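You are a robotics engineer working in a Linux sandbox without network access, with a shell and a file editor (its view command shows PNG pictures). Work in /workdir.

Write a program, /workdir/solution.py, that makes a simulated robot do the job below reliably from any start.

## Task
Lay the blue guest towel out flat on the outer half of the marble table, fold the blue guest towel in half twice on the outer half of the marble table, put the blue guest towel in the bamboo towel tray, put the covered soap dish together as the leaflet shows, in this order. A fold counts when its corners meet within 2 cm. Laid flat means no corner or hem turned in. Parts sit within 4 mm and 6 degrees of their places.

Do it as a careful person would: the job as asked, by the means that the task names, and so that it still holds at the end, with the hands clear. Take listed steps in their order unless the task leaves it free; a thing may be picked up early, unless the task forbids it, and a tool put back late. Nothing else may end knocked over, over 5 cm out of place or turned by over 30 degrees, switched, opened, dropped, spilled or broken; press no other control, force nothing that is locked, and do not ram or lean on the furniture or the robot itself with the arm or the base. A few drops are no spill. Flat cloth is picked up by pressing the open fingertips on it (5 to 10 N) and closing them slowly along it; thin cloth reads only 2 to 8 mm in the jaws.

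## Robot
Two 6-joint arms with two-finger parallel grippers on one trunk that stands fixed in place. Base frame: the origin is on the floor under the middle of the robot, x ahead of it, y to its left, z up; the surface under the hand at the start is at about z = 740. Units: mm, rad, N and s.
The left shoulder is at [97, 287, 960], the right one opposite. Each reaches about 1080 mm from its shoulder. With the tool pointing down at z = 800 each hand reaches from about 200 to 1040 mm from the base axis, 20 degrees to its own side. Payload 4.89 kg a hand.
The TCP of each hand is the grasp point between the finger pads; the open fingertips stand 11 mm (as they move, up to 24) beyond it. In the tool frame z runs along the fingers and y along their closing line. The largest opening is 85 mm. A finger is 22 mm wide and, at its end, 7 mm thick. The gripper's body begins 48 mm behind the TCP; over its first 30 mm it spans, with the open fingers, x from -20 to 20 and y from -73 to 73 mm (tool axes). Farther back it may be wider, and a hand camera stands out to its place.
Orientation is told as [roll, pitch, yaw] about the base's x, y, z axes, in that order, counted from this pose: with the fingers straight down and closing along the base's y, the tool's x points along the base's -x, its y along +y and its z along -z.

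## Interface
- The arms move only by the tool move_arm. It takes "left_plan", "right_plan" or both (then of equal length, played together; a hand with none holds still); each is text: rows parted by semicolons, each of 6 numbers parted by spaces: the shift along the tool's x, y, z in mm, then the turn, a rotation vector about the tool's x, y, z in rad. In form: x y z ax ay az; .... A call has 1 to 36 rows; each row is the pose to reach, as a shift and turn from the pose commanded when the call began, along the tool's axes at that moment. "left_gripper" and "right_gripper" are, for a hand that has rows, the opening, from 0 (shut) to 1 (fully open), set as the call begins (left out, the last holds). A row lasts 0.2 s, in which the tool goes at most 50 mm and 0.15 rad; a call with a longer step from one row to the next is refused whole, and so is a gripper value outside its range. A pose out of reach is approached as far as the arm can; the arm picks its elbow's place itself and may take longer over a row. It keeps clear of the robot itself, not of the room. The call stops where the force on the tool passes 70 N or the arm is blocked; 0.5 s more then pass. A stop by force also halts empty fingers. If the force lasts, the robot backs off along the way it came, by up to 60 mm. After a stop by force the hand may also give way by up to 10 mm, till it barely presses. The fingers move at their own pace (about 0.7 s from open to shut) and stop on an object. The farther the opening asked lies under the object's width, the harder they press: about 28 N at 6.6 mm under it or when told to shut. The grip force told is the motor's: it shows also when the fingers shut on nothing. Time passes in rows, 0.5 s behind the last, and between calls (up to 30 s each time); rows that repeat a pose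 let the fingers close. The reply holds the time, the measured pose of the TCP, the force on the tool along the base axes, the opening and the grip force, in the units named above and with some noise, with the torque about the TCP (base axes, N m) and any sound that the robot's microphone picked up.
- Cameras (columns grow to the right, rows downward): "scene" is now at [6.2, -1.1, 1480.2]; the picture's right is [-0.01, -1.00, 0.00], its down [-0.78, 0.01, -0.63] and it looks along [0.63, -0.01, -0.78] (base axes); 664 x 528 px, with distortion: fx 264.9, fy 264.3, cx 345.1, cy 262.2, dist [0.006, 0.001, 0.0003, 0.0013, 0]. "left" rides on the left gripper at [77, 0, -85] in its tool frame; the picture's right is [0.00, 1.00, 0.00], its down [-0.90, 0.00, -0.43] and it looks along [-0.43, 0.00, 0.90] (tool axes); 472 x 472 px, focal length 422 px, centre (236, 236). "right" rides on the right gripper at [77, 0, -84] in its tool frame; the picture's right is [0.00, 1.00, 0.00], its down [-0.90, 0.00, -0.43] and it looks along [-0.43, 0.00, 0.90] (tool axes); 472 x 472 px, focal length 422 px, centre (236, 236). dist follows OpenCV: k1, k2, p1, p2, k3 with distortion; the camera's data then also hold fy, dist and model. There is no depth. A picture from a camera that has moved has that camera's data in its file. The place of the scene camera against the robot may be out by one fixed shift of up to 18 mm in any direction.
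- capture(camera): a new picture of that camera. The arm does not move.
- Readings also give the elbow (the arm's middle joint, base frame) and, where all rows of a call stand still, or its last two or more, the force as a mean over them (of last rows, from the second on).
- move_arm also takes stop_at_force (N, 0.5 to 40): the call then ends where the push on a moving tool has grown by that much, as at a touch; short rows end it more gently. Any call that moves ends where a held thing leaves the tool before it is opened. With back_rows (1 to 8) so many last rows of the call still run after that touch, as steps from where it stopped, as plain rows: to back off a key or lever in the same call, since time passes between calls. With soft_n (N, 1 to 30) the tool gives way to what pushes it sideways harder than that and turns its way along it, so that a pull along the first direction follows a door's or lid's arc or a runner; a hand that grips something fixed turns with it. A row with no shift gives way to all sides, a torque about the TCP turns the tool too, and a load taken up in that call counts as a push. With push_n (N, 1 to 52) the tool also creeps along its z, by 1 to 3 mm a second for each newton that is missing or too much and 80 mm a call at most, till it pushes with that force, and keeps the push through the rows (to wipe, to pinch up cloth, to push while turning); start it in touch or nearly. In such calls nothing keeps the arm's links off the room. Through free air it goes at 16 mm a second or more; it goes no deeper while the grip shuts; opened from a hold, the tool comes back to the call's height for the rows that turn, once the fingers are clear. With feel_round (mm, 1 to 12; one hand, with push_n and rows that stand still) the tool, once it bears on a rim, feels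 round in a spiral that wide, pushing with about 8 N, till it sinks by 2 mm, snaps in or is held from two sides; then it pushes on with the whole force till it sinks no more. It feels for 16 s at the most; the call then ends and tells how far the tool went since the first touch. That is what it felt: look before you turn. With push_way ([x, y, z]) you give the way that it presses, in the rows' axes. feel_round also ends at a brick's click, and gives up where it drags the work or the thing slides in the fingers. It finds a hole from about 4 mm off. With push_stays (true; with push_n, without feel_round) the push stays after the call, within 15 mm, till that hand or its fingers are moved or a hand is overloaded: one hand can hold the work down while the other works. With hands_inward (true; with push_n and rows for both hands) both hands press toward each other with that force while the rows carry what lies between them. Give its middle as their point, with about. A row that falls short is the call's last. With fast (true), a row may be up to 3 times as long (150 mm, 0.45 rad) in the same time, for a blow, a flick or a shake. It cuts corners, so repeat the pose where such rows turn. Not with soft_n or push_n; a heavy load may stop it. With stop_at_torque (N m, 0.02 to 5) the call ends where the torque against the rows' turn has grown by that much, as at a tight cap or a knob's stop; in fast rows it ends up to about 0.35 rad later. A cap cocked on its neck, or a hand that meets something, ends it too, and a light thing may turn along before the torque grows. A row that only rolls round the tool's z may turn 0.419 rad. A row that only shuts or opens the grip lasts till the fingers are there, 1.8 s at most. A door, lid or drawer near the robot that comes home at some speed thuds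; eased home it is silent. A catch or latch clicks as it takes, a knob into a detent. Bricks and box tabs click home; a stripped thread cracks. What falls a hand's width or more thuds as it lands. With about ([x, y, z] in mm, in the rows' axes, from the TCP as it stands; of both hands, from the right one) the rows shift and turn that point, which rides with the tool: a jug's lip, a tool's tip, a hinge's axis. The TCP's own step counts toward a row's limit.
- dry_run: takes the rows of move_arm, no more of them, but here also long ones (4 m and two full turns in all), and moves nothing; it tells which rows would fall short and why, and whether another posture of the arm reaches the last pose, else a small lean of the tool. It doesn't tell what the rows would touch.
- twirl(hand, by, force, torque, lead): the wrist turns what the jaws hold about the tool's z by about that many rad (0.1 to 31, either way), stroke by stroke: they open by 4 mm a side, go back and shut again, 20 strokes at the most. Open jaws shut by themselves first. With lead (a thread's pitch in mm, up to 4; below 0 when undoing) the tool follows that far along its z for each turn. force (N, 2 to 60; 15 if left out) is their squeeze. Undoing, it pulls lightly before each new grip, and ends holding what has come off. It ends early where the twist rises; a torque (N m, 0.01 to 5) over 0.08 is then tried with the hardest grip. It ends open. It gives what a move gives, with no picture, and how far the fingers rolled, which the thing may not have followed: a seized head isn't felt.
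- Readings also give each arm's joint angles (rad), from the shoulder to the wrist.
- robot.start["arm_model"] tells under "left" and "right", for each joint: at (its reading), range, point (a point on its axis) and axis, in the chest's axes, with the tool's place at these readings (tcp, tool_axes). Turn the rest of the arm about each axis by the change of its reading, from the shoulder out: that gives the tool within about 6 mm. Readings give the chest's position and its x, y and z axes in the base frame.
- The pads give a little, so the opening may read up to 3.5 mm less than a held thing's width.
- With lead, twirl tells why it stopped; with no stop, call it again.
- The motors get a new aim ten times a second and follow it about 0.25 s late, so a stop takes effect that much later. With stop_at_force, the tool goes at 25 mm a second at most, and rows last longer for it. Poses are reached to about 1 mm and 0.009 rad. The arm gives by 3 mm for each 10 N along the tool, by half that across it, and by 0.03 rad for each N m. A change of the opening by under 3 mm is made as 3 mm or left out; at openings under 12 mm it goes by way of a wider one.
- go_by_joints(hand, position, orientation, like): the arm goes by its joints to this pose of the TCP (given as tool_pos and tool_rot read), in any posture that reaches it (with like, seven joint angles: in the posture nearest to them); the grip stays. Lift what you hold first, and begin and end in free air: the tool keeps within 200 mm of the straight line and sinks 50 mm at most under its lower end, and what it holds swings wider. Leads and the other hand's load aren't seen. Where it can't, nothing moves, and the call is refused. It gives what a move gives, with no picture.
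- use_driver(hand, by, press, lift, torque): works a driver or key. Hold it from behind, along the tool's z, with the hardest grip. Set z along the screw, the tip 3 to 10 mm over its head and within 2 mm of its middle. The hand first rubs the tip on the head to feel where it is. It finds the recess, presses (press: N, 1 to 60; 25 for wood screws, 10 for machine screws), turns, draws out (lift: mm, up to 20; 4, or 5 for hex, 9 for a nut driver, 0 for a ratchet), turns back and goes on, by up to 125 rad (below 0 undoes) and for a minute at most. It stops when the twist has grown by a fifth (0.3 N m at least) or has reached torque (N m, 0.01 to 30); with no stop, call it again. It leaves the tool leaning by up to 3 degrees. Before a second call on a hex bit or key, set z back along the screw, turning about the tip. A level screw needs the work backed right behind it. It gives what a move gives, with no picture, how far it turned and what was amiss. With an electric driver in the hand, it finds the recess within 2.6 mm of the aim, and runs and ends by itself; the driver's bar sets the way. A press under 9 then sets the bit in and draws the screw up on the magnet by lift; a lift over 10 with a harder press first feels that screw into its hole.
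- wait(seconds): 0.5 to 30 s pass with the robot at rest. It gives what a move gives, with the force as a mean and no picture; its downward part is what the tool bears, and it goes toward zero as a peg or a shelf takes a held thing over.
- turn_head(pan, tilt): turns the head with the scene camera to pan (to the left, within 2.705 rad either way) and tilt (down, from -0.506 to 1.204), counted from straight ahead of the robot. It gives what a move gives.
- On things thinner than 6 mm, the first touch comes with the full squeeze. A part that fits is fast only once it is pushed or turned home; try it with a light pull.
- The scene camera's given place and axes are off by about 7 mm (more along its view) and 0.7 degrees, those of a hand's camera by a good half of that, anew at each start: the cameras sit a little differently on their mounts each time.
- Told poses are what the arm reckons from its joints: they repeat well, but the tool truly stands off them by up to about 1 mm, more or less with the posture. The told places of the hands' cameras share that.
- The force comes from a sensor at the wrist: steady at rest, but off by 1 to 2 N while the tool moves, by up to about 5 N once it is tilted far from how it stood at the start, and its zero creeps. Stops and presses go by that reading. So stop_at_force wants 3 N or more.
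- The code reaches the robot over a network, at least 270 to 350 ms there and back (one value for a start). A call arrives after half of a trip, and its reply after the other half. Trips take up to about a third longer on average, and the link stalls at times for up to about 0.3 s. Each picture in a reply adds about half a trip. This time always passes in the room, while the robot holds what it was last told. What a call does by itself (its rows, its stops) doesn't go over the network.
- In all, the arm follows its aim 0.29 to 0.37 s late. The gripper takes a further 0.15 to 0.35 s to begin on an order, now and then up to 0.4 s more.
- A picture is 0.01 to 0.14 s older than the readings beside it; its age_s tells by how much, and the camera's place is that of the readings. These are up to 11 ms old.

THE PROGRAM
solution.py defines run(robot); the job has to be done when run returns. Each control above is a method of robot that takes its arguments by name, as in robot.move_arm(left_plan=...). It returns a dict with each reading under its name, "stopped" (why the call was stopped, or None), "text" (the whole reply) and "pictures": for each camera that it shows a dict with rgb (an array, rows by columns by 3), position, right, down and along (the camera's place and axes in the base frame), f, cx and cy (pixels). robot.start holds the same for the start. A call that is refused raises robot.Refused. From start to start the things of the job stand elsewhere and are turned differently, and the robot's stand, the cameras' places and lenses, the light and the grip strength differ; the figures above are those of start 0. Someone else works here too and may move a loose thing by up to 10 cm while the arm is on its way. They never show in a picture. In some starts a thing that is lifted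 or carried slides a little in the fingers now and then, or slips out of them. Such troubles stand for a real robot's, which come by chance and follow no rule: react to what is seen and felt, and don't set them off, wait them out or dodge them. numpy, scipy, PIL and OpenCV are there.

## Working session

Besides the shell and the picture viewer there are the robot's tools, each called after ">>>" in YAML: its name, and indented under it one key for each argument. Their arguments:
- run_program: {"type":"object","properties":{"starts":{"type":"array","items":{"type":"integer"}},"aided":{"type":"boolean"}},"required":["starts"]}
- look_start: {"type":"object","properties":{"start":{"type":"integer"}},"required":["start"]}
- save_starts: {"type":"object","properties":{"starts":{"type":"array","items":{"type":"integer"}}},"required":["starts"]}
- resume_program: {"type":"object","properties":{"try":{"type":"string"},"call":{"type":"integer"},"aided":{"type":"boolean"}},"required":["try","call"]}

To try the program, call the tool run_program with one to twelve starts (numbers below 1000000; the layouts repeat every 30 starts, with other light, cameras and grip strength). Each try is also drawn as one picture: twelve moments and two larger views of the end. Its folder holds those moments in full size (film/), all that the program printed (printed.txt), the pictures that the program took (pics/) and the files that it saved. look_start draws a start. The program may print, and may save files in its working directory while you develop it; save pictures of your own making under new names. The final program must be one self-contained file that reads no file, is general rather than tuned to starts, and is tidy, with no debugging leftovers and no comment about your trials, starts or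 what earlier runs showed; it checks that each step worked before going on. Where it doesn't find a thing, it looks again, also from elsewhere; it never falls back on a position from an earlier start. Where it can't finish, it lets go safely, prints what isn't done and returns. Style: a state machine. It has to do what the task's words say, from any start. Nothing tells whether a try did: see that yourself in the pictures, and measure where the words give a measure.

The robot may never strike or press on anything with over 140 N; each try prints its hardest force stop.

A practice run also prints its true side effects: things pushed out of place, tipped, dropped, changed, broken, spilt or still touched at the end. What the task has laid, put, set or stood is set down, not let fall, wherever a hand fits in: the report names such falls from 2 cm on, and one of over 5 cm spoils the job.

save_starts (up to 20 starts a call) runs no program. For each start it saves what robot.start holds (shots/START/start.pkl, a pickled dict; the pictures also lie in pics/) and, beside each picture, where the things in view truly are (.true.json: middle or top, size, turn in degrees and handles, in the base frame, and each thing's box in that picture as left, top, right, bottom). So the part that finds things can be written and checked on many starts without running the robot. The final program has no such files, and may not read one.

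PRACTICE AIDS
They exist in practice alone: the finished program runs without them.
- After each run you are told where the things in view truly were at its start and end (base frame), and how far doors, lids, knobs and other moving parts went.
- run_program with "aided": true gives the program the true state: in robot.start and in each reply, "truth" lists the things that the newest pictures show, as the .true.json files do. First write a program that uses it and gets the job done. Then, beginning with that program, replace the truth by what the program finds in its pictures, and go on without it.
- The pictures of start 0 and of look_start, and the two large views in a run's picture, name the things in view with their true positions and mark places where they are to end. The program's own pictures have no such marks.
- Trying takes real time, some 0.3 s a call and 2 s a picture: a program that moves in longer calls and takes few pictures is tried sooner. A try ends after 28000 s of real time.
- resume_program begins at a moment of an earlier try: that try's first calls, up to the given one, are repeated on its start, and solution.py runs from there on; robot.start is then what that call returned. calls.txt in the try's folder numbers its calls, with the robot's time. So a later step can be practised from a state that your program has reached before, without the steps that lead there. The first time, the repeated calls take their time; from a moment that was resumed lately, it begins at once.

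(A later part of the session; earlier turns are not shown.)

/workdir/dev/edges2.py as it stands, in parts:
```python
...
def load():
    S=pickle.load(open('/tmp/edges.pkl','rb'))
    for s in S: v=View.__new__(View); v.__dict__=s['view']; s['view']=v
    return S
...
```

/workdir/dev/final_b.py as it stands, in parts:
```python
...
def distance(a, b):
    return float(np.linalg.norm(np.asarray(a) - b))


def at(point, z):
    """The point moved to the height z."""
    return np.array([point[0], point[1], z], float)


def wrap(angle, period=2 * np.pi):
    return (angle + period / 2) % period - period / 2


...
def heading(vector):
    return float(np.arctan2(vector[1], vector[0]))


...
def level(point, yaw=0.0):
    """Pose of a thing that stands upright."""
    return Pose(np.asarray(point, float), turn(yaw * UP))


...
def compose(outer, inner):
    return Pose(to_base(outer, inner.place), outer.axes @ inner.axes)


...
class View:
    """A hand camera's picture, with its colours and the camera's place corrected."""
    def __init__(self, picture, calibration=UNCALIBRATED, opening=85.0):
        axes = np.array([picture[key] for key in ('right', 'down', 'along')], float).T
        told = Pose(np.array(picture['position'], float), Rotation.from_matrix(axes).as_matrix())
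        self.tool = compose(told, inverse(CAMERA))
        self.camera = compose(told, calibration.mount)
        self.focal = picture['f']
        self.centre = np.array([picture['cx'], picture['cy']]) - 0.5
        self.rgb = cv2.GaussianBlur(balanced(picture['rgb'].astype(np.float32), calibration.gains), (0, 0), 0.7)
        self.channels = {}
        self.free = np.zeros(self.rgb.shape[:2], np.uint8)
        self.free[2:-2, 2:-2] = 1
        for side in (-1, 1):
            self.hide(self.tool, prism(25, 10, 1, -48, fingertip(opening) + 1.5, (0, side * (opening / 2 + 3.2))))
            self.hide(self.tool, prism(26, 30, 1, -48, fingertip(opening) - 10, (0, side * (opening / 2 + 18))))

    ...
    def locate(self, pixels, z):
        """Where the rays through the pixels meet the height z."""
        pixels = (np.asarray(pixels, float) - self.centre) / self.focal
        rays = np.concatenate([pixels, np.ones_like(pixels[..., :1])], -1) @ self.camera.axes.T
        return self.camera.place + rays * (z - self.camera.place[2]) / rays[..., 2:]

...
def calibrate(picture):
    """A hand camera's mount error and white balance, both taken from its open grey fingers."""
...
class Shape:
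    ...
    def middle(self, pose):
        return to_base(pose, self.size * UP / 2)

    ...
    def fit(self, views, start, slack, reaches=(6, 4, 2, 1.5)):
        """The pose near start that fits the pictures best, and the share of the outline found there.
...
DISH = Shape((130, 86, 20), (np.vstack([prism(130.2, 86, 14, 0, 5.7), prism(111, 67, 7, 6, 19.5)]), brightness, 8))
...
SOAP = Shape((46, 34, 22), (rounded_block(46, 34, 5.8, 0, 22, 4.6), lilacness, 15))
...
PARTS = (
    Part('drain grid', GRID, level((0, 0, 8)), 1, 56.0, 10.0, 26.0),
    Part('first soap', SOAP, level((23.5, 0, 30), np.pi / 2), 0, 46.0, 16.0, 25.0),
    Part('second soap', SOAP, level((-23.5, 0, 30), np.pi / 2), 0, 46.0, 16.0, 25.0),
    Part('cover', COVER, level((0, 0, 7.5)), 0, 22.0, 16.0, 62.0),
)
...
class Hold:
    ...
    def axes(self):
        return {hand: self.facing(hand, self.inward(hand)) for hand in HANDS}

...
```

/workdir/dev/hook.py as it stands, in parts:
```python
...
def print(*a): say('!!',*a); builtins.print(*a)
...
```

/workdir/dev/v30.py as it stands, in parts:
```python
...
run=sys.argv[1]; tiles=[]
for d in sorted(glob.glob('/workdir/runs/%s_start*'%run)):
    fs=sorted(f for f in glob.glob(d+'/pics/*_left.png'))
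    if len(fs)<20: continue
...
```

>>> run_program:
  starts: [111,112,113,114,115,116,117,118,120,121,122,123]

```text
start 111: the program ran to its end; ended at 748 s after 382 calls; force stops 0; side effects: none; picture: runs/033_start111/film.png
truly, at the start (base frame, mm): blue guest towel middle [614.0, 180.0, 763.0], its own corners [[708.0, 96.0, 743.0], [595.0, 139.0, 743.0], [509.0, 91.0, 747.0], [631.0, 321.0, 755.0]], 24% lying open; tray top [548.0, -180.0, 746.0], turned -90.0 degrees; bamboo drain grid middle [520.0, 624.0, 755.0], turned -73.0 degrees; lavender guest soap middle [427.0, 582.0, 757.0], turned 55.0 degrees; lavender guest soap middle [711.0, 449.0, 757.0], turned -58.0 degrees; china soap dish cover middle [742.0, 640.0, 787.0], turned 70.0 degrees; bamboo towel tray middle [548.0, -180.0, 754.0], turned -90.0 degrees
truly, at the end (base frame, mm): blue guest towel middle [557.0, -186.0, 759.0], its own corners [[496.0, -304.0, 760.0], [496.0, -288.0, 766.0], [494.0, -290.0, 749.0], [496.0, -304.0, 754.0]], 25% lying open; outer half of the marble table top [613.0, 200.0, 740.0], turned 90.0 degrees; tray top [549.0, -178.0, 746.0], turned -90.0 degrees; china soap dish cover middle [620.0, 555.0, 795.0], turned 90.0 degrees; china soap dish middle [620.0, 555.0, 758.0], turned -90.0 degrees; soap board middle [608.0, 555.0, 744.0], turned -90.0 degrees; bamboo towel tray middle [549.0, -178.0, 754.0], turned -90.0 degrees; soap dish leaflet middle [915.0, 306.0, 873.0], turned -97.0 degrees
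Interrupted: stopped in row 2 (left hand): the held thing left the tool; the commanded pose is now the measured one

start 112: the program ran to its end; ended at 801 s after 378 calls; force stops 0; side effects: none; picture: runs/033_start112/film.png
truly, at the start (base frame, mm): blue guest towel middle [599.0, 114.0, 761.0], its own corners [[703.0, 41.0, 743.0], [589.0, 70.0, 742.0], [458.0, 51.0, 774.0], [606.0, 282.0, 748.0]], 33% lying open; outer half of the marble table top [613.0, 50.0, 740.0], turned 90.0 degrees; tray top [586.0, -225.0, 746.0], turned -90.0 degrees; bamboo drain grid middle [441.0, 459.0, 759.0], turned 86.0 degrees; lavender guest soap middle [448.0, 302.0, 757.0], turned 74.0 degrees; lavender guest soap middle [528.0, 355.0, 759.0], turned -93.0 degrees; china soap dish cover middle [733.0, 405.0, 787.0], turned -90.0 degrees; bamboo towel tray middle [586.0, -225.0, 754.0], turned -90.0 degrees; china soap dish middle [620.0, 405.0, 758.0], turned -90.0 degrees; soap board middle [608.0, 405.0, 744.0], turned -90.0 degrees; soap dish leaflet middle [905.0, 136.0, 873.0], turned -93.0 degrees
truly, at the end (base frame, mm): blue guest towel middle [601.0, -233.0, 758.0], its own corners [[536.0, -344.0, 753.0], [530.0, -339.0, 750.0], [536.0, -329.0, 769.0], [529.0, -342.0, 758.0]], 27% lying open; outer half of the marble table top [613.0, 50.0, 740.0], turned 90.0 degrees; tray top [586.0, -223.0, 746.0], turned -90.0 degrees; china soap dish cover middle [621.0, 406.0, 795.0], turned -90.0 degrees; china soap dish middle [620.0, 405.0, 758.0], turned -90.0 degrees; soap board middle [608.0, 405.0, 744.0], turned -90.0 degrees; soap dish leaflet middle [905.0, 136.0, 873.0], turned -93.0 degrees; bamboo towel tray middle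 [586.0, -223.0, 754.0], turned -90.0 degrees
Interrupted: the right hand fell short
Interrupted: the right hand fell short

start 113: the program ran to its end; ended at 387 s after 204 calls; force stops 0; side effects: none; picture: runs/033_start113/film.png
truly, at the start (base frame, mm): blue guest towel middle [726.0, 19.0, 762.0], its own corners [[806.0, -70.0, 743.0], [706.0, -13.0, 742.0], [620.0, -37.0, 775.0], [781.0, 179.0, 747.0]], 30% lying open; tray top [635.0, -295.0, 746.0], turned -91.0 degrees; bamboo drain grid middle [568.0, 488.0, 755.0], turned -126.0 degrees; lavender guest soap middle [562.0, 382.0, 759.0], turned -107.0 degrees; lavender guest soap middle [628.0, 355.0, 759.0], turned -93.0 degrees; china soap dish cover middle [833.0, 405.0, 787.0], turned -90.0 degrees; soap board middle [708.0, 405.0, 744.0], turned -90.0 degrees; china soap dish middle [720.0, 405.0, 758.0], turned -90.0 degrees; bamboo towel tray middle [635.0, -295.0, 754.0], turned -91.0 degrees
truly, at the end (base frame, mm): blue guest towel middle [646.0, -304.0, 757.0], its own corners [[572.0, -415.0, 755.0], [571.0, -397.0, 749.0], [571.0, -399.0, 770.0], [571.0, -415.0, 760.0]], 27% lying open; outer half of the marble table top [713.0, 50.0, 740.0], turned 90.0 degrees; tray top [636.0, -295.0, 746.0], turned -92.0 degrees; china soap dish cover middle [720.0, 404.0, 795.0], turned -90.0 degrees; china soap dish middle [720.0, 405.0, 758.0], turned -90.0 degrees; soap board middle [708.0, 405.0, 744.0], turned -90.0 degrees; bamboo towel tray middle [636.0, -295.0, 754.0], turned -92.0 degrees

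start 114: the program ran to its end; ended at 357 s after 191 calls; force stops 0; side effects: none; picture: runs/033_start114/film.png
truly, at the start (base frame, mm): blue guest towel middle [494.0, 95.0, 762.0], its own corners [[600.0, 31.0, 743.0], [488.0, 53.0, 743.0], [404.0, 0.0, 776.0], [489.0, 255.0, 747.0]], 29% lying open; outer half of the marble table top [513.0, 100.0, 740.0], turned 90.0 degrees; tray top [442.0, -218.0, 746.0], turned -89.0 degrees; bamboo drain grid middle [410.0, 485.0, 759.0], turned 176.0 degrees; lavender guest soap middle [350.0, 396.0, 759.0], turned -119.0 degrees; lavender guest soap middle [437.0, 395.0, 759.0], turned 74.0 degrees; china soap dish cover middle [665.0, 528.0, 786.0], turned -162.0 degrees; china soap dish middle [520.0, 455.0, 758.0], turned -90.0 degrees; soap board middle [508.0, 455.0, 744.0], turned -90.0 degrees; bamboo towel tray middle [442.0, -218.0, 754.0], turned -89.0 degrees; soap dish leaflet middle [814.0, 216.0, 873.0], turned -89.0 degrees
truly, at the end (base frame, mm): blue guest towel middle [455.0, -223.0, 760.0], its own corners [[398.0, -344.0, 754.0], [399.0, -334.0, 749.0], [394.0, -328.0, 767.0], [401.0, -339.0, 760.0]], 25% lying open; outer half of the marble table top [513.0, 100.0, 740.0], turned 90.0 degrees; tray top [443.0, -219.0, 746.0], turned -89.0 degrees; china soap dish cover middle [521.0, 456.0, 795.0], turned -90.0 degrees; china soap dish middle [520.0, 455.0, 758.0], turned -90.0 degrees; soap board middle [508.0, 455.0, 744.0], turned -90.0 degrees; bamboo towel tray middle [443.0, -219.0, 754.0], turned -89.0 degrees; soap dish leaflet middle [814.0, 216.0, 873.0], turned -89.0 degrees

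start 115: the program ran to its end; ended at 403 s after 210 calls; force stops 0; side effects: none; picture: runs/033_start115/film.png
truly, at the start (base frame, mm): blue guest towel middle [716.0, 62.0, 761.0], its own corners [[812.0, -18.0, 743.0], [706.0, 21.0, 743.0], [590.0, -9.0, 773.0], [727.0, 218.0, 747.0]], 31% lying open; outer half of the marble table top [713.0, 0.0, 740.0], turned 90.0 degrees; tray top [646.0, -409.0, 746.0], turned -89.0 degrees; bamboo drain grid middle [584.0, 451.0, 755.0], turned -144.0 degrees; lavender guest soap middle [840.0, 317.0, 759.0], turned 96.0 degrees; lavender guest soap middle [582.0, 293.0, 759.0], turned -152.0 degrees; china soap dish cover middle [863.0, 438.0, 785.0], turned 17.0 degrees; china soap dish middle [720.0, 355.0, 758.0], turned -90.0 degrees; soap board middle [708.0, 355.0, 744.0], turned -90.0 degrees; bamboo towel tray middle [646.0, -409.0, 754.0], turned -89.0 degrees
truly, at the end (base frame, mm): blue guest towel middle [659.0, -415.0, 760.0], its own corners [[601.0, -532.0, 754.0], [603.0, -520.0, 749.0], [592.0, -516.0, 767.0], [597.0, -526.0, 759.0]], 25% lying open; outer half of the marble table top [713.0, 0.0, 740.0], turned 90.0 degrees; tray top [648.0, -410.0, 746.0], turned -89.0 degrees; china soap dish cover middle [720.0, 355.0, 795.0], turned 90.0 degrees; china soap dish middle [720.0, 355.0, 758.0], turned -90.0 degrees; soap board middle [708.0, 355.0, 744.0], turned -90.0 degrees; bamboo towel tray middle [648.0, -410.0, 754.0], turned -89.0 degrees; soap dish leaflet middle [1003.0, 61.0, 873.0], turned -89.0 degrees
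Interrupted: stopped in row 9 (left hand): the held thing left the tool; the commanded pose is now the measured one

start 116: the program ran to its end; ended at 373 s after 192 calls; force stops 0; side effects: none; picture: runs/033_start116/film.png
truly, at the start (base frame, mm): blue guest towel middle [506.0, 39.0, 761.0], its own corners [[603.0, -35.0, 743.0], [497.0, 3.0, 743.0], [374.0, -34.0, 747.0], [518.0, 199.0, 747.0]], 32% lying open; outer half of the marble table top [513.0, 50.0, 740.0], turned 90.0 degrees; tray top [438.0, -273.0, 746.0], turned -88.0 degrees; bamboo drain grid middle [413.0, 506.0, 758.0], turned -3.0 degrees; lavender guest soap middle [347.0, 334.0, 759.0], turned 91.0 degrees; lavender guest soap middle [441.0, 322.0, 759.0], turned -82.0 degrees; china soap dish cover middle [682.0, 491.0, 785.0], turned -168.0 degrees; soap dish leaflet middle [782.0, 57.0, 873.0], turned -72.0 degrees; china soap dish middle [520.0, 405.0, 758.0], turned -90.0 degrees; soap board middle [508.0, 405.0, 744.0], turned -90.0 degrees; bamboo towel tray middle [438.0, -273.0, 754.0], turned -88.0 degrees
truly, at the end (base frame, mm): blue guest towel middle [454.0, -277.0, 758.0], its own corners [[384.0, -393.0, 755.0], [378.0, -378.0, 749.0], [388.0, -379.0, 767.0], [386.0, -384.0, 761.0]], 26% lying open; outer half of the marble table top [513.0, 50.0, 740.0], turned 90.0 degrees; tray top [439.0, -271.0, 746.0], turned -88.0 degrees; china soap dish cover middle [520.0, 406.0, 795.0], turned -90.0 degrees; china soap dish middle [520.0, 405.0, 758.0], turned -90.0 degrees; soap board middle [508.0, 405.0, 744.0], turned -90.0 degrees; bamboo towel tray middle [439.0, -271.0, 754.0], turned -88.0 degrees

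start 117: the program ran to its end; ended at 1502 s after 700 calls; force stops 0; side effects: none; picture: runs/033_start117/film.png
truly, at the start (base frame, mm): blue guest towel middle [580.0, 203.0, 760.0], its own corners [[689.0, 134.0, 743.0], [571.0, 159.0, 743.0], [449.0, 123.0, 760.0], [593.0, 360.0, 746.0]], 32% lying open; outer half of the marble table top [563.0, 150.0, 740.0], turned 90.0 degrees; tray top [513.0, -123.0, 746.0], turned -89.0 degrees; bamboo drain grid middle [445.0, 553.0, 759.0], turned -2.0 degrees; lavender guest soap middle [412.0, 455.0, 759.0], turned -86.0 degrees; lavender guest soap middle [478.0, 455.0, 759.0], turned -93.0 degrees; china soap dish cover middle [683.0, 505.0, 787.0], turned -90.0 degrees; bamboo towel tray middle [513.0, -123.0, 754.0], turned -89.0 degrees; china soap dish middle [570.0, 505.0, 758.0], turned -90.0 degrees; soap board middle [558.0, 505.0, 744.0], turned -90.0 degrees; soap dish leaflet middle [846.0, 204.0, 873.0], turned -88.0 degrees
truly, at the end (base frame, mm): blue guest towel middle [527.0, -127.0, 760.0], its own corners [[472.0, -248.0, 762.0], [469.0, -235.0, 772.0], [474.0, -238.0, 752.0], [476.0, -248.0, 757.0]], 25% lying open; outer half of the marble table top [563.0, 150.0, 740.0], turned 90.0 degrees; tray top [515.0, -123.0, 746.0], turned -89.0 degrees; china soap dish cover middle [569.0, 506.0, 795.0], turned -91.0 degrees; china soap dish middle [570.0, 505.0, 758.0], turned -90.0 degrees; soap board middle [558.0, 505.0, 744.0], turned -90.0 degrees; bamboo towel tray middle [515.0, -123.0, 754.0], turned -89.0 degrees; soap dish leaflet middle [850.0, 204.0, 873.0], turned -88.0 degrees
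Interrupted: the right hand fell short

start 118: the program ran to its end; ended at 590 s after 303 calls; force stops 0; side effects: none; picture: runs/033_start118/film.png
truly, at the start (base frame, mm): blue guest towel middle [654.0, 180.0, 760.0], its own corners [[748.0, 92.0, 743.0], [638.0, 135.0, 743.0], [527.0, 126.0, 785.0], [679.0, 331.0, 778.0]], 32% lying open; outer half of the marble table top [663.0, 100.0, 740.0], turned 90.0 degrees; tray top [598.0, -280.0, 746.0], turned -90.0 degrees; bamboo drain grid middle [553.0, 561.0, 757.0], turned 179.0 degrees; lavender guest soap middle [478.0, 387.0, 757.0], turned 129.0 degrees; lavender guest soap middle [653.0, 351.0, 757.0], turned -12.0 degrees; china soap dish cover middle [783.0, 455.0, 787.0], turned -90.0 degrees; china soap dish middle [670.0, 455.0, 758.0], turned -90.0 degrees; soap board middle [658.0, 455.0, 744.0], turned -90.0 degrees; bamboo towel tray middle [598.0, -280.0, 754.0], turned -90.0 degrees
truly, at the end (base frame, mm): blue guest towel middle [610.0, -289.0, 759.0], its own corners [[547.0, -399.0, 755.0], [545.0, -395.0, 749.0], [538.0, -385.0, 769.0], [545.0, -400.0, 763.0]], 26% lying open; outer half of the marble table top [663.0, 100.0, 740.0], turned 90.0 degrees; tray top [599.0, -278.0, 746.0], turned -90.0 degrees; china soap dish cover middle [670.0, 455.0, 795.0], turned -90.0 degrees; china soap dish middle [670.0, 455.0, 758.0], turned -90.0 degrees; soap board middle [658.0, 455.0, 744.0], turned -90.0 degrees; soap dish leaflet middle [953.0, 288.0, 873.0], turned -90.0 degrees; bamboo towel tray middle [599.0, -278.0, 754.0], turned -90.0 degrees

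start 120: the program ran to its end; ended at 359 s after 189 calls; force stops 0; side effects: none; picture: runs/033_start120/film.png
truly, at the start (base frame, mm): blue guest towel middle [611.0, -11.0, 762.0], its own corners [[713.0, -77.0, 743.0], [600.0, -56.0, 743.0], [502.0, -104.0, 759.0], [613.0, 149.0, 748.0]], 29% lying open; outer half of the marble table top [613.0, 0.0, 740.0], turned 90.0 degrees; tray top [527.0, -401.0, 746.0], turned -90.0 degrees; bamboo drain grid middle [512.0, 440.0, 755.0], turned -120.0 degrees; lavender guest soap middle [429.0, 292.0, 757.0], turned -98.0 degrees; lavender guest soap middle [515.0, 263.0, 759.0], turned 147.0 degrees; china soap dish cover middle [744.0, 455.0, 786.0], turned -105.0 degrees; china soap dish middle [620.0, 355.0, 758.0], turned -90.0 degrees; soap board middle [608.0, 355.0, 744.0], turned -90.0 degrees; soap dish leaflet middle [910.0, 115.0, 873.0], turned -94.0 degrees; bamboo towel tray middle [527.0, -401.0, 754.0], turned -90.0 degrees
truly, at the end (base frame, mm): blue guest towel middle [542.0, -406.0, 760.0], its own corners [[480.0, -526.0, 753.0], [484.0, -512.0, 749.0], [484.0, -511.0, 766.0], [485.0, -524.0, 759.0]], 25% lying open; outer half of the marble table top [613.0, 0.0, 740.0], turned 90.0 degrees; tray top [529.0, -401.0, 746.0], turned -90.0 degrees; china soap dish cover middle [620.0, 356.0, 795.0], turned -90.0 degrees; china soap dish middle [620.0, 355.0, 758.0], turned -90.0 degrees; soap board middle [608.0, 355.0, 744.0], turned -90.0 degrees; bamboo towel tray middle [529.0, -401.0, 754.0], turned -90.0 degrees; soap dish leaflet middle [910.0, 115.0, 873.0], turned -94.0 degrees

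start 121: the program ran to its end; ended at 406 s after 213 calls; force stops 0; side effects: none; picture: runs/033_start121/film.png
truly, at the start (base frame, mm): blue guest towel middle [704.0, 136.0, 760.0], its own corners [[785.0, 35.0, 744.0], [682.0, 96.0, 743.0], [574.0, 87.0, 779.0], [751.0, 292.0, 747.0]], 32% lying open; outer half of the marble table top [663.0, 150.0, 740.0], turned 90.0 degrees; tray top [595.0, -162.0, 746.0], turned -98.0 degrees; bamboo drain grid middle [553.0, 595.0, 755.0], turned 134.0 degrees; lavender guest soap middle [493.0, 479.0, 759.0], turned -157.0 degrees; lavender guest soap middle [578.0, 455.0, 759.0], turned -93.0 degrees; china soap dish cover middle [783.0, 505.0, 787.0], turned -90.0 degrees; bamboo towel tray middle [595.0, -162.0, 754.0], turned -98.0 degrees; china soap dish middle [670.0, 505.0, 758.0], turned -90.0 degrees; soap board middle [658.0, 505.0, 744.0], turned -90.0 degrees
truly, at the end (base frame, mm): blue guest towel middle [606.0, -174.0, 757.0], its own corners [[518.0, -271.0, 755.0], [521.0, -259.0, 749.0], [518.0, -259.0, 769.0], [518.0, -271.0, 760.0]], 27% lying open; outer half of the marble table top [663.0, 150.0, 740.0], turned 90.0 degrees; tray top [597.0, -162.0, 746.0], turned -98.0 degrees; china soap dish cover middle [671.0, 505.0, 795.0], turned -90.0 degrees; china soap dish middle [670.0, 505.0, 758.0], turned -90.0 degrees; soap board middle [658.0, 505.0, 744.0], turned -90.0 degrees; bamboo towel tray middle [597.0, -162.0, 754.0], turned -98.0 degrees; soap dish leaflet middle [968.0, 225.0, 873.0], turned -94.0 degrees
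Interrupted: stopped in row 6 (left hand): the held thing left the tool; the commanded pose is now the measured one

start 122: the program ran to its end; ended at 400 s after 213 calls; force stops 0; side effects: none; picture: runs/033_start122/film.png
truly, at the start (base frame, mm): blue guest towel middle [543.0, 25.0, 761.0], its own corners [[640.0, -52.0, 743.0], [534.0, -12.0, 743.0], [422.0, -39.0, 785.0], [557.0, 190.0, 747.0]], 32% lying open; outer half of the marble table top [613.0, 50.0, 740.0], turned 90.0 degrees; tray top [544.0, -250.0, 746.0], turned -91.0 degrees; bamboo drain grid middle [474.0, 445.0, 759.0], turned -94.0 degrees; lavender guest soap middle [430.0, 302.0, 756.0], turned 62.0 degrees; lavender guest soap middle [507.0, 301.0, 757.0], turned -103.0 degrees; china soap dish cover middle [733.0, 405.0, 787.0], turned -90.0 degrees; china soap dish middle [620.0, 405.0, 758.0], turned -90.0 degrees; soap board middle [608.0, 405.0, 744.0], turned -90.0 degrees; bamboo towel tray middle [544.0, -250.0, 754.0], turned -91.0 degrees
truly, at the end (base frame, mm): blue guest towel middle [560.0, -264.0, 759.0], its own corners [[480.0, -368.0, 756.0], [479.0, -357.0, 749.0], [484.0, -356.0, 768.0], [488.0, -370.0, 762.0]], 26% lying open; outer half of the marble table top [613.0, 50.0, 740.0], turned 90.0 degrees; tray top [546.0, -251.0, 746.0], turned -91.0 degrees; china soap dish cover middle [620.0, 405.0, 795.0], turned -90.0 degrees; china soap dish middle [620.0, 405.0, 758.0], turned -90.0 degrees; soap board middle [608.0, 405.0, 744.0], turned -90.0 degrees; bamboo towel tray middle [546.0, -251.0, 754.0], turned -91.0 degrees; soap dish leaflet middle [934.0, 183.0, 873.0], turned -85.0 degrees

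start 123: the program ran to its end; ended at 349 s after 191 calls; force stops 0; side effects: none; picture: runs/033_start123/film.png
truly, at the start (base frame, mm): blue guest towel middle [493.0, 239.0, 760.0], its own corners [[583.0, 142.0, 743.0], [472.0, 199.0, 743.0], [368.0, 186.0, 777.0], [546.0, 397.0, 749.0]], 31% lying open; outer half of the marble table top [513.0, 200.0, 740.0], turned 90.0 degrees; tray top [444.0, -179.0, 746.0], turned -89.0 degrees; bamboo drain grid middle [343.0, 658.0, 755.0], turned -70.0 degrees; lavender guest soap middle [329.0, 451.0, 756.0], turned -164.0 degrees; lavender guest soap middle [371.0, 533.0, 759.0], turned -166.0 degrees; china soap dish cover middle [633.0, 555.0, 787.0], turned -90.0 degrees; china soap dish middle [520.0, 555.0, 758.0], turned -90.0 degrees; soap board middle [508.0, 555.0, 744.0], turned -90.0 degrees; bamboo towel tray middle [444.0, -179.0, 754.0], turned -89.0 degrees; soap dish leaflet middle [792.0, 217.0, 873.0], turned -107.0 degrees
truly, at the end (base frame, mm): blue guest towel middle [454.0, -187.0, 761.0], its own corners [[391.0, -300.0, 754.0], [396.0, -291.0, 749.0], [393.0, -284.0, 766.0], [394.0, -295.0, 760.0]], 25% lying open; outer half of the marble table top [513.0, 200.0, 740.0], turned 90.0 degrees; tray top [446.0, -178.0, 746.0], turned -90.0 degrees; china soap dish cover middle [519.0, 557.0, 795.0], turned -90.0 degrees; china soap dish middle [520.0, 555.0, 758.0], turned -90.0 degrees; soap board middle [508.0, 555.0, 744.0], turned -90.0 degrees; bamboo towel tray middle [446.0, -178.0, 754.0], turned -90.0 degrees; soap dish leaflet middle [792.0, 217.0, 873.0], turned -107.0 degrees
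```

```bash
cd /workdir; cat > dev/v31.py <<'EOF'
import sys, glob, json, numpy as np, cv2, importlib.util, os
sp=importlib.util.spec_from_file_location('S','/workdir/dev/final_b.py'); S=importlib.util.module_from_spec(sp); sp.loader.exec_module(S)
np.set_printoptions(precision=1,suppress=True)
run=sys.argv[1]; tiles=[]; flats=[]
def pic(f):
    d=json.load(open(f[:-4]+'.json')); d['rgb']=cv2.imread(f)[...,::-1]; return d
TX={}
for s in range(30):
    for f in glob.glob('/workdir/shots/%d/pics/*.true.json'%s):
        for t in json.load(open(f))['things']:
            if t['name']=='china soap dish': TX[s]=t['centre']
for d in sorted(glob.glob('/workdir/runs/%s_start*'%run)):
    n=int(d.split('start')[-1]); fs=sorted(glob.glob(d+'/pics/*_left.png'),key=lambda f:int(os.path.basename(f).split('_')[0]))
    cal=max((S.calibrate(pic(f)) for f in fs[1:4]),key=lambda c:c.share)
    last=S.View(pic(fs[-1]),cal); dish=TX.get(n%30)
    if dish is None: dish=last.locate(np.array([236,236-0.17*422]),758)
    dish=S.level(S.at(dish,748),np.pi/2)
    for f in fs[::-1][:22]:
        v=S.View(pic(f),cal)
        if abs(S.distance(v.camera.place,S.DISH.middle(dish))-215)>8: continue
        fits=[S.SOAP.fit([v],S.compose(dish,p.seat),(10,10,2,.04,.04,.2)) for p in S.PARTS[1:3]]
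        if min(q for _,q in fits)>0.45:
            print(n,[( (S.SOAP.middle(p)-S.SOAP.middle(S.compose(dish,P.seat))), round(float(np.degrees(S.wrap(S.heading(p.axes[:,0]),np.pi))),1)) for (p,q),P in zip(fits,S.PARTS[1:3])])
            im=cv2.imread(f)[10:310,60:410].copy(); cv2.putText(im,str(n),(5,25),0,0.8,(0,0,255),2); tiles.append(im); break
    else: print(n,'no soap picture')
    fr=sorted(glob.glob(d+'/pics/*_right.png'),key=lambda f:int(os.path.basename(f).split('_')[0]))
    P=[(f,pic(f)) for f in fr]
    k=[i for i,(f,p) in enumerate(P) if 1215<p['position'][2]<1275 and 0.12<p['along'][1]<0.3 and p['right'][1]>0.9]
    k=[i for i in k if i+4<len(P) and abs(P[i+1][1]['right'][0])>0.9 and P[i+1][1]['position'][2]>1080]
    if k:
        i=k[-1]; im=np.hstack([cv2.resize(cv2.imread(P[j][0]),(236,236),interpolation=cv2.INTER_AREA) for j in (i,i+4)]); cv2.putText(im,str(n),(5,25),0,0.8,(0,0,255),2); flats.append(im)
for T,name in ((tiles,'v'),(flats,'w')):
    c=4 if name=='v' else 3
    while len(T)%c: T.append(np.zeros_like(T[0]))
    cv2.imwrite('/tmp/%s.png'%name,np.vstack([np.hstack(T[i:i+c]) for i in range(0,len(T),c)]))
EOF
python3 dev/v31.py 033
```

```text
111 [(array([0.2, 0.8, 0.8]), 0.2), (array([1. , 1.2, 1.5]), -0.1)]
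112 [(array([1. , 0.5, 0.4]), 0.2), (array([0.8, 1. , 1.2]), -0.6)]
113 [(array([-0.2, -0.1,  1.2]), 0.6), (array([0.6, 2. , 2.3]), -0.2)]
114 [(array([0.9, 0.2, 0.5]), 0.2), (array([0.2, 1.2, 0.9]), 0.0)]
115 [(array([ 1.3, -1.1,  2. ]), 0.5), (array([1.1, 0.2, 1.3]), -0.2)]
116 [(array([ 1.5, -2. ,  2. ]), 0.5), (array([ 0.5, -0.2,  1.6]), -0.2)]
117 [(array([-0.8, -0.3,  0.9]), 0.7), (array([0.3, 2.2, 2.3]), -0.0)]
118 [(array([ 0.4, -0.8,  0.9]), 1.2), (array([-1. ,  1.5,  1.6]), 0.2)]
120 [(array([ 1.2, -0.7,  1.3]), -0.3), (array([ 1.1, -0. ,  0.9]), 0.2)]
121 [(array([0.9, 0.5, 0.3]), 0.4), (array([1.1, 1.6, 2.1]), 0.2)]
122 [(array([-0.1, -1.5,  0.2]), 0.4), (array([0. , 0.4, 1.4]), -0.4)]
123 [(array([1.8, 0.2, 0.8]), 0.9), (array([0.8, 2.4, 1.6]), -1.2)]
```

View /tmp/v.png

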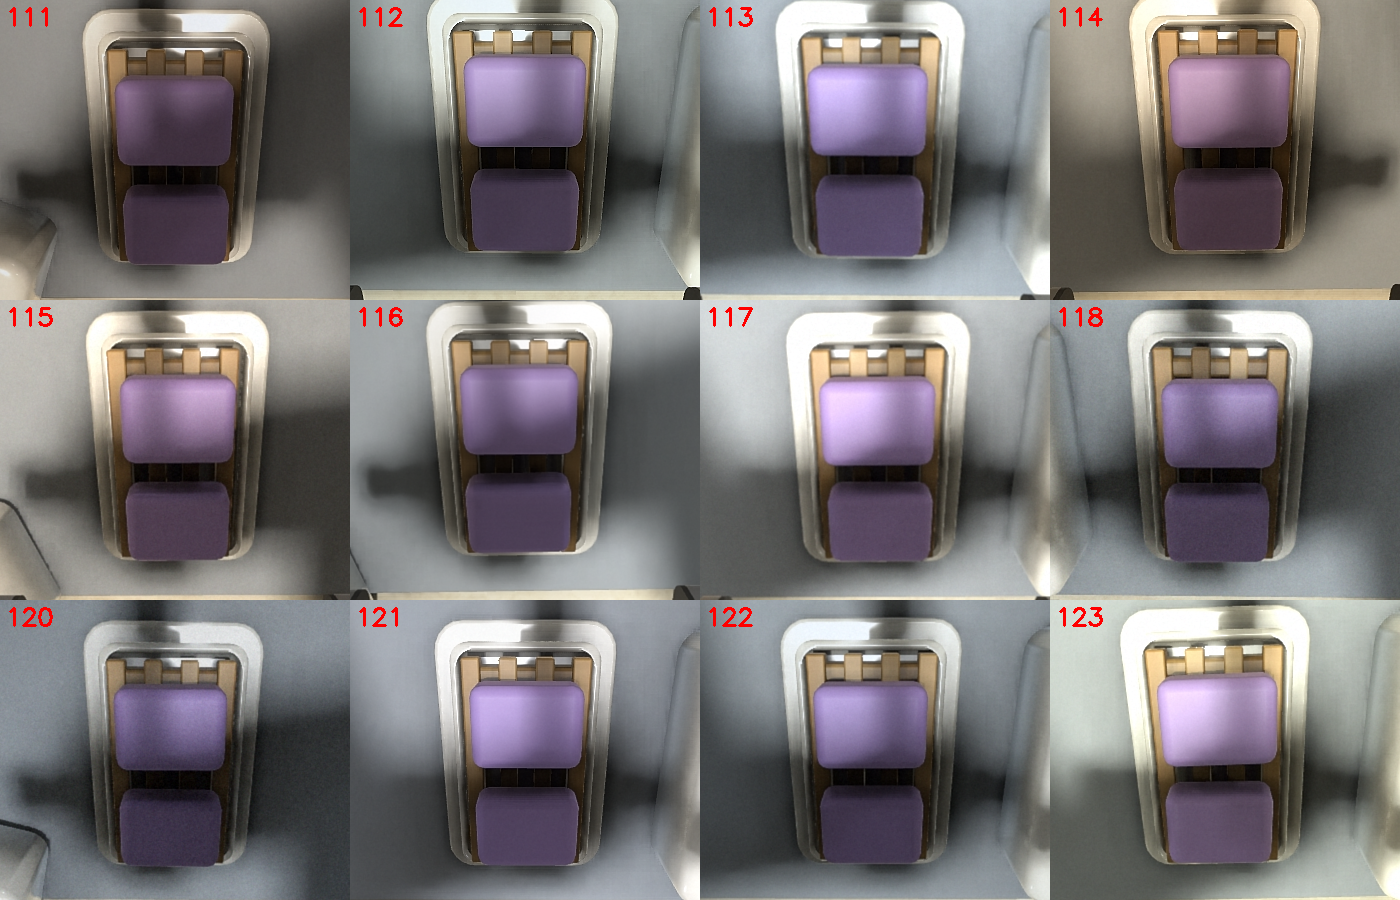

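View /tmp/w.png

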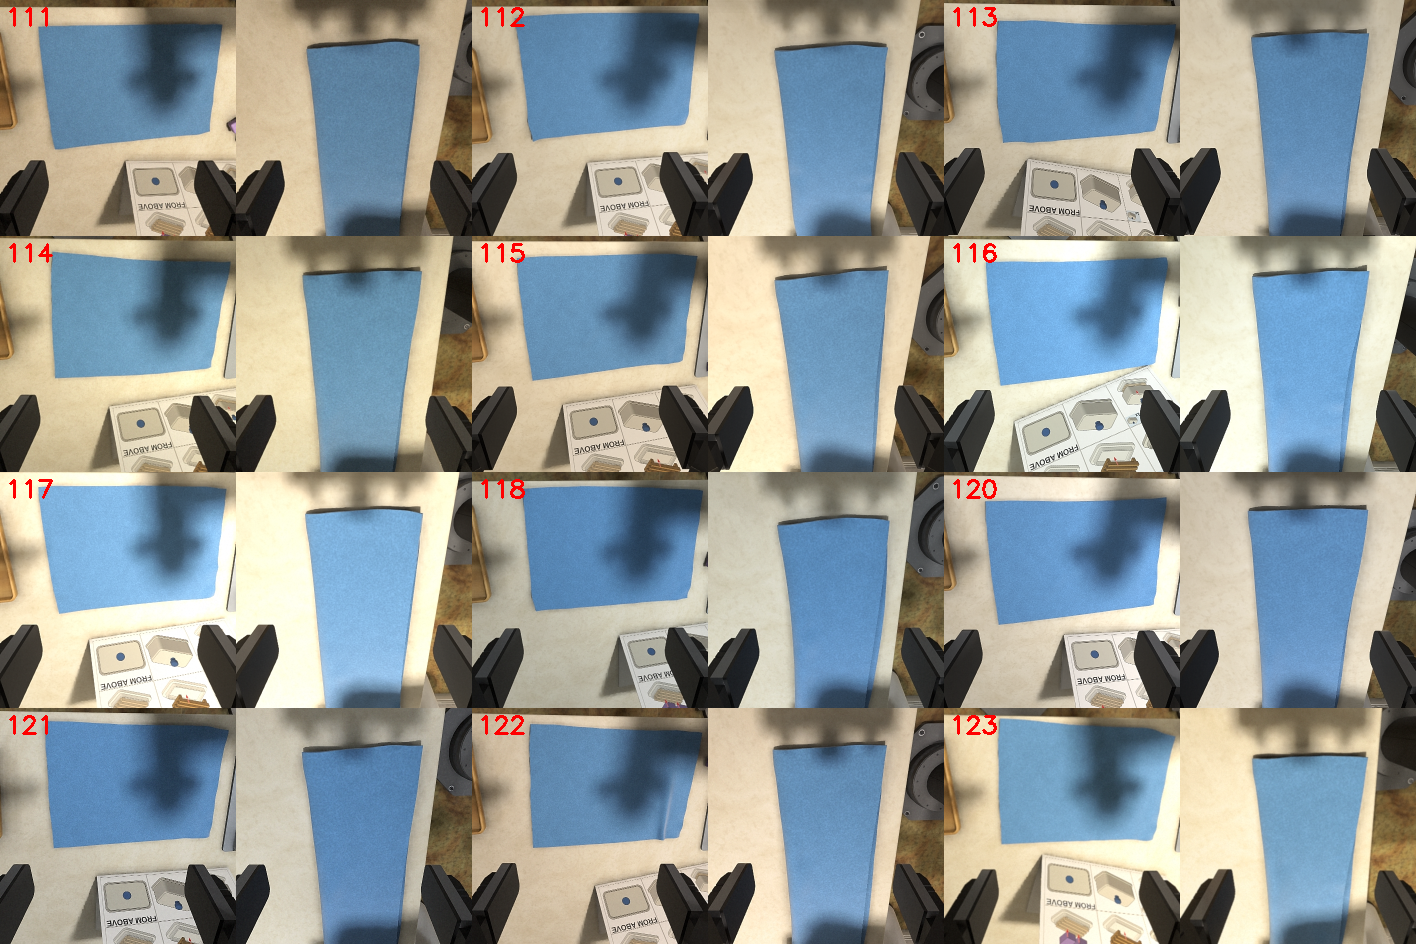

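```bash
cd /workdir; cat > dev/v32.py <<'EOF'
import sys, glob, json, numpy as np, cv2, os
d='/workdir/runs/'+sys.argv[1]
fr=sorted(glob.glob(d+'/pics/*_right.png'),key=lambda f:int(os.path.basename(f).split('_')[0]))
T=[]
for f in fr[4:]:
    im=cv2.resize(cv2.imread(f),(140,140),interpolation=cv2.INTER_AREA); cv2.putText(im,os.path.basename(f).split('_')[0],(2,135),0,0.5,(0,0,255),2); T.append(im)
c=14
while len(T)%c: T.append(np.zeros_like(T[0]))
cv2.imwrite(sys.argv[2],np.vstack([np.hstack(T[i:i+c]) for i in range(0,len(T),c)]))
EOF
python3 dev/v32.py 033_start117 /tmp/v.png; python3 dev/v32.py 033_start112 /tmp/w.png; grep -n -B3 -A5 wait runs/033_start112/calls.txt | tr '\n' ';' | cut -c1-900; echo; grep -n -B3 -A5 wait runs/033_start117/calls.txt | tr '\n' ';' | cut -c1-900; echo; grep -c wait runs/033_*/calls.txt
```

```text
43-43 89.7 s move_arm;44-44 95.9 s move_arm;45-45 102.2 s move_arm;46:46 103.5 s wait;47-47 105.4 s move_arm;48-48 107.0 s move_arm;49-49 108.8 s move_arm;50-50 112.3 s move_arm;51:51 113.7 s wait;52-52 115.1 s move_arm;53-53 116.3 s move_arm;54-54 124.4 s move_arm;55-55 126.0 s move_arm;56-56 127.7 s move_arm;

370-370 797.6 s move_arm;371-371 801.5 s move_arm;372-372 805.4 s move_arm;373:373 806.8 s wait;374-374 808.6 s move_arm;375-375 810.3 s move_arm;376-376 811.9 s move_arm;377-377 815.6 s move_arm;378-378 823.1 s move_arm;

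runs/033_start111/calls.txt:0
runs/033_start112/calls.txt:2
runs/033_start113/calls.txt:0
runs/033_start114/calls.txt:0
runs/033_start115/calls.txt:0
runs/033_start116/calls.txt:0
runs/033_start117/calls.txt:1
runs/033_start118/calls.txt:0
runs/033_start120/calls.txt:0
runs/033_start121/calls.txt:0
runs/033_start122/calls.txt:0
runs/033_start123/calls.txt:0
```

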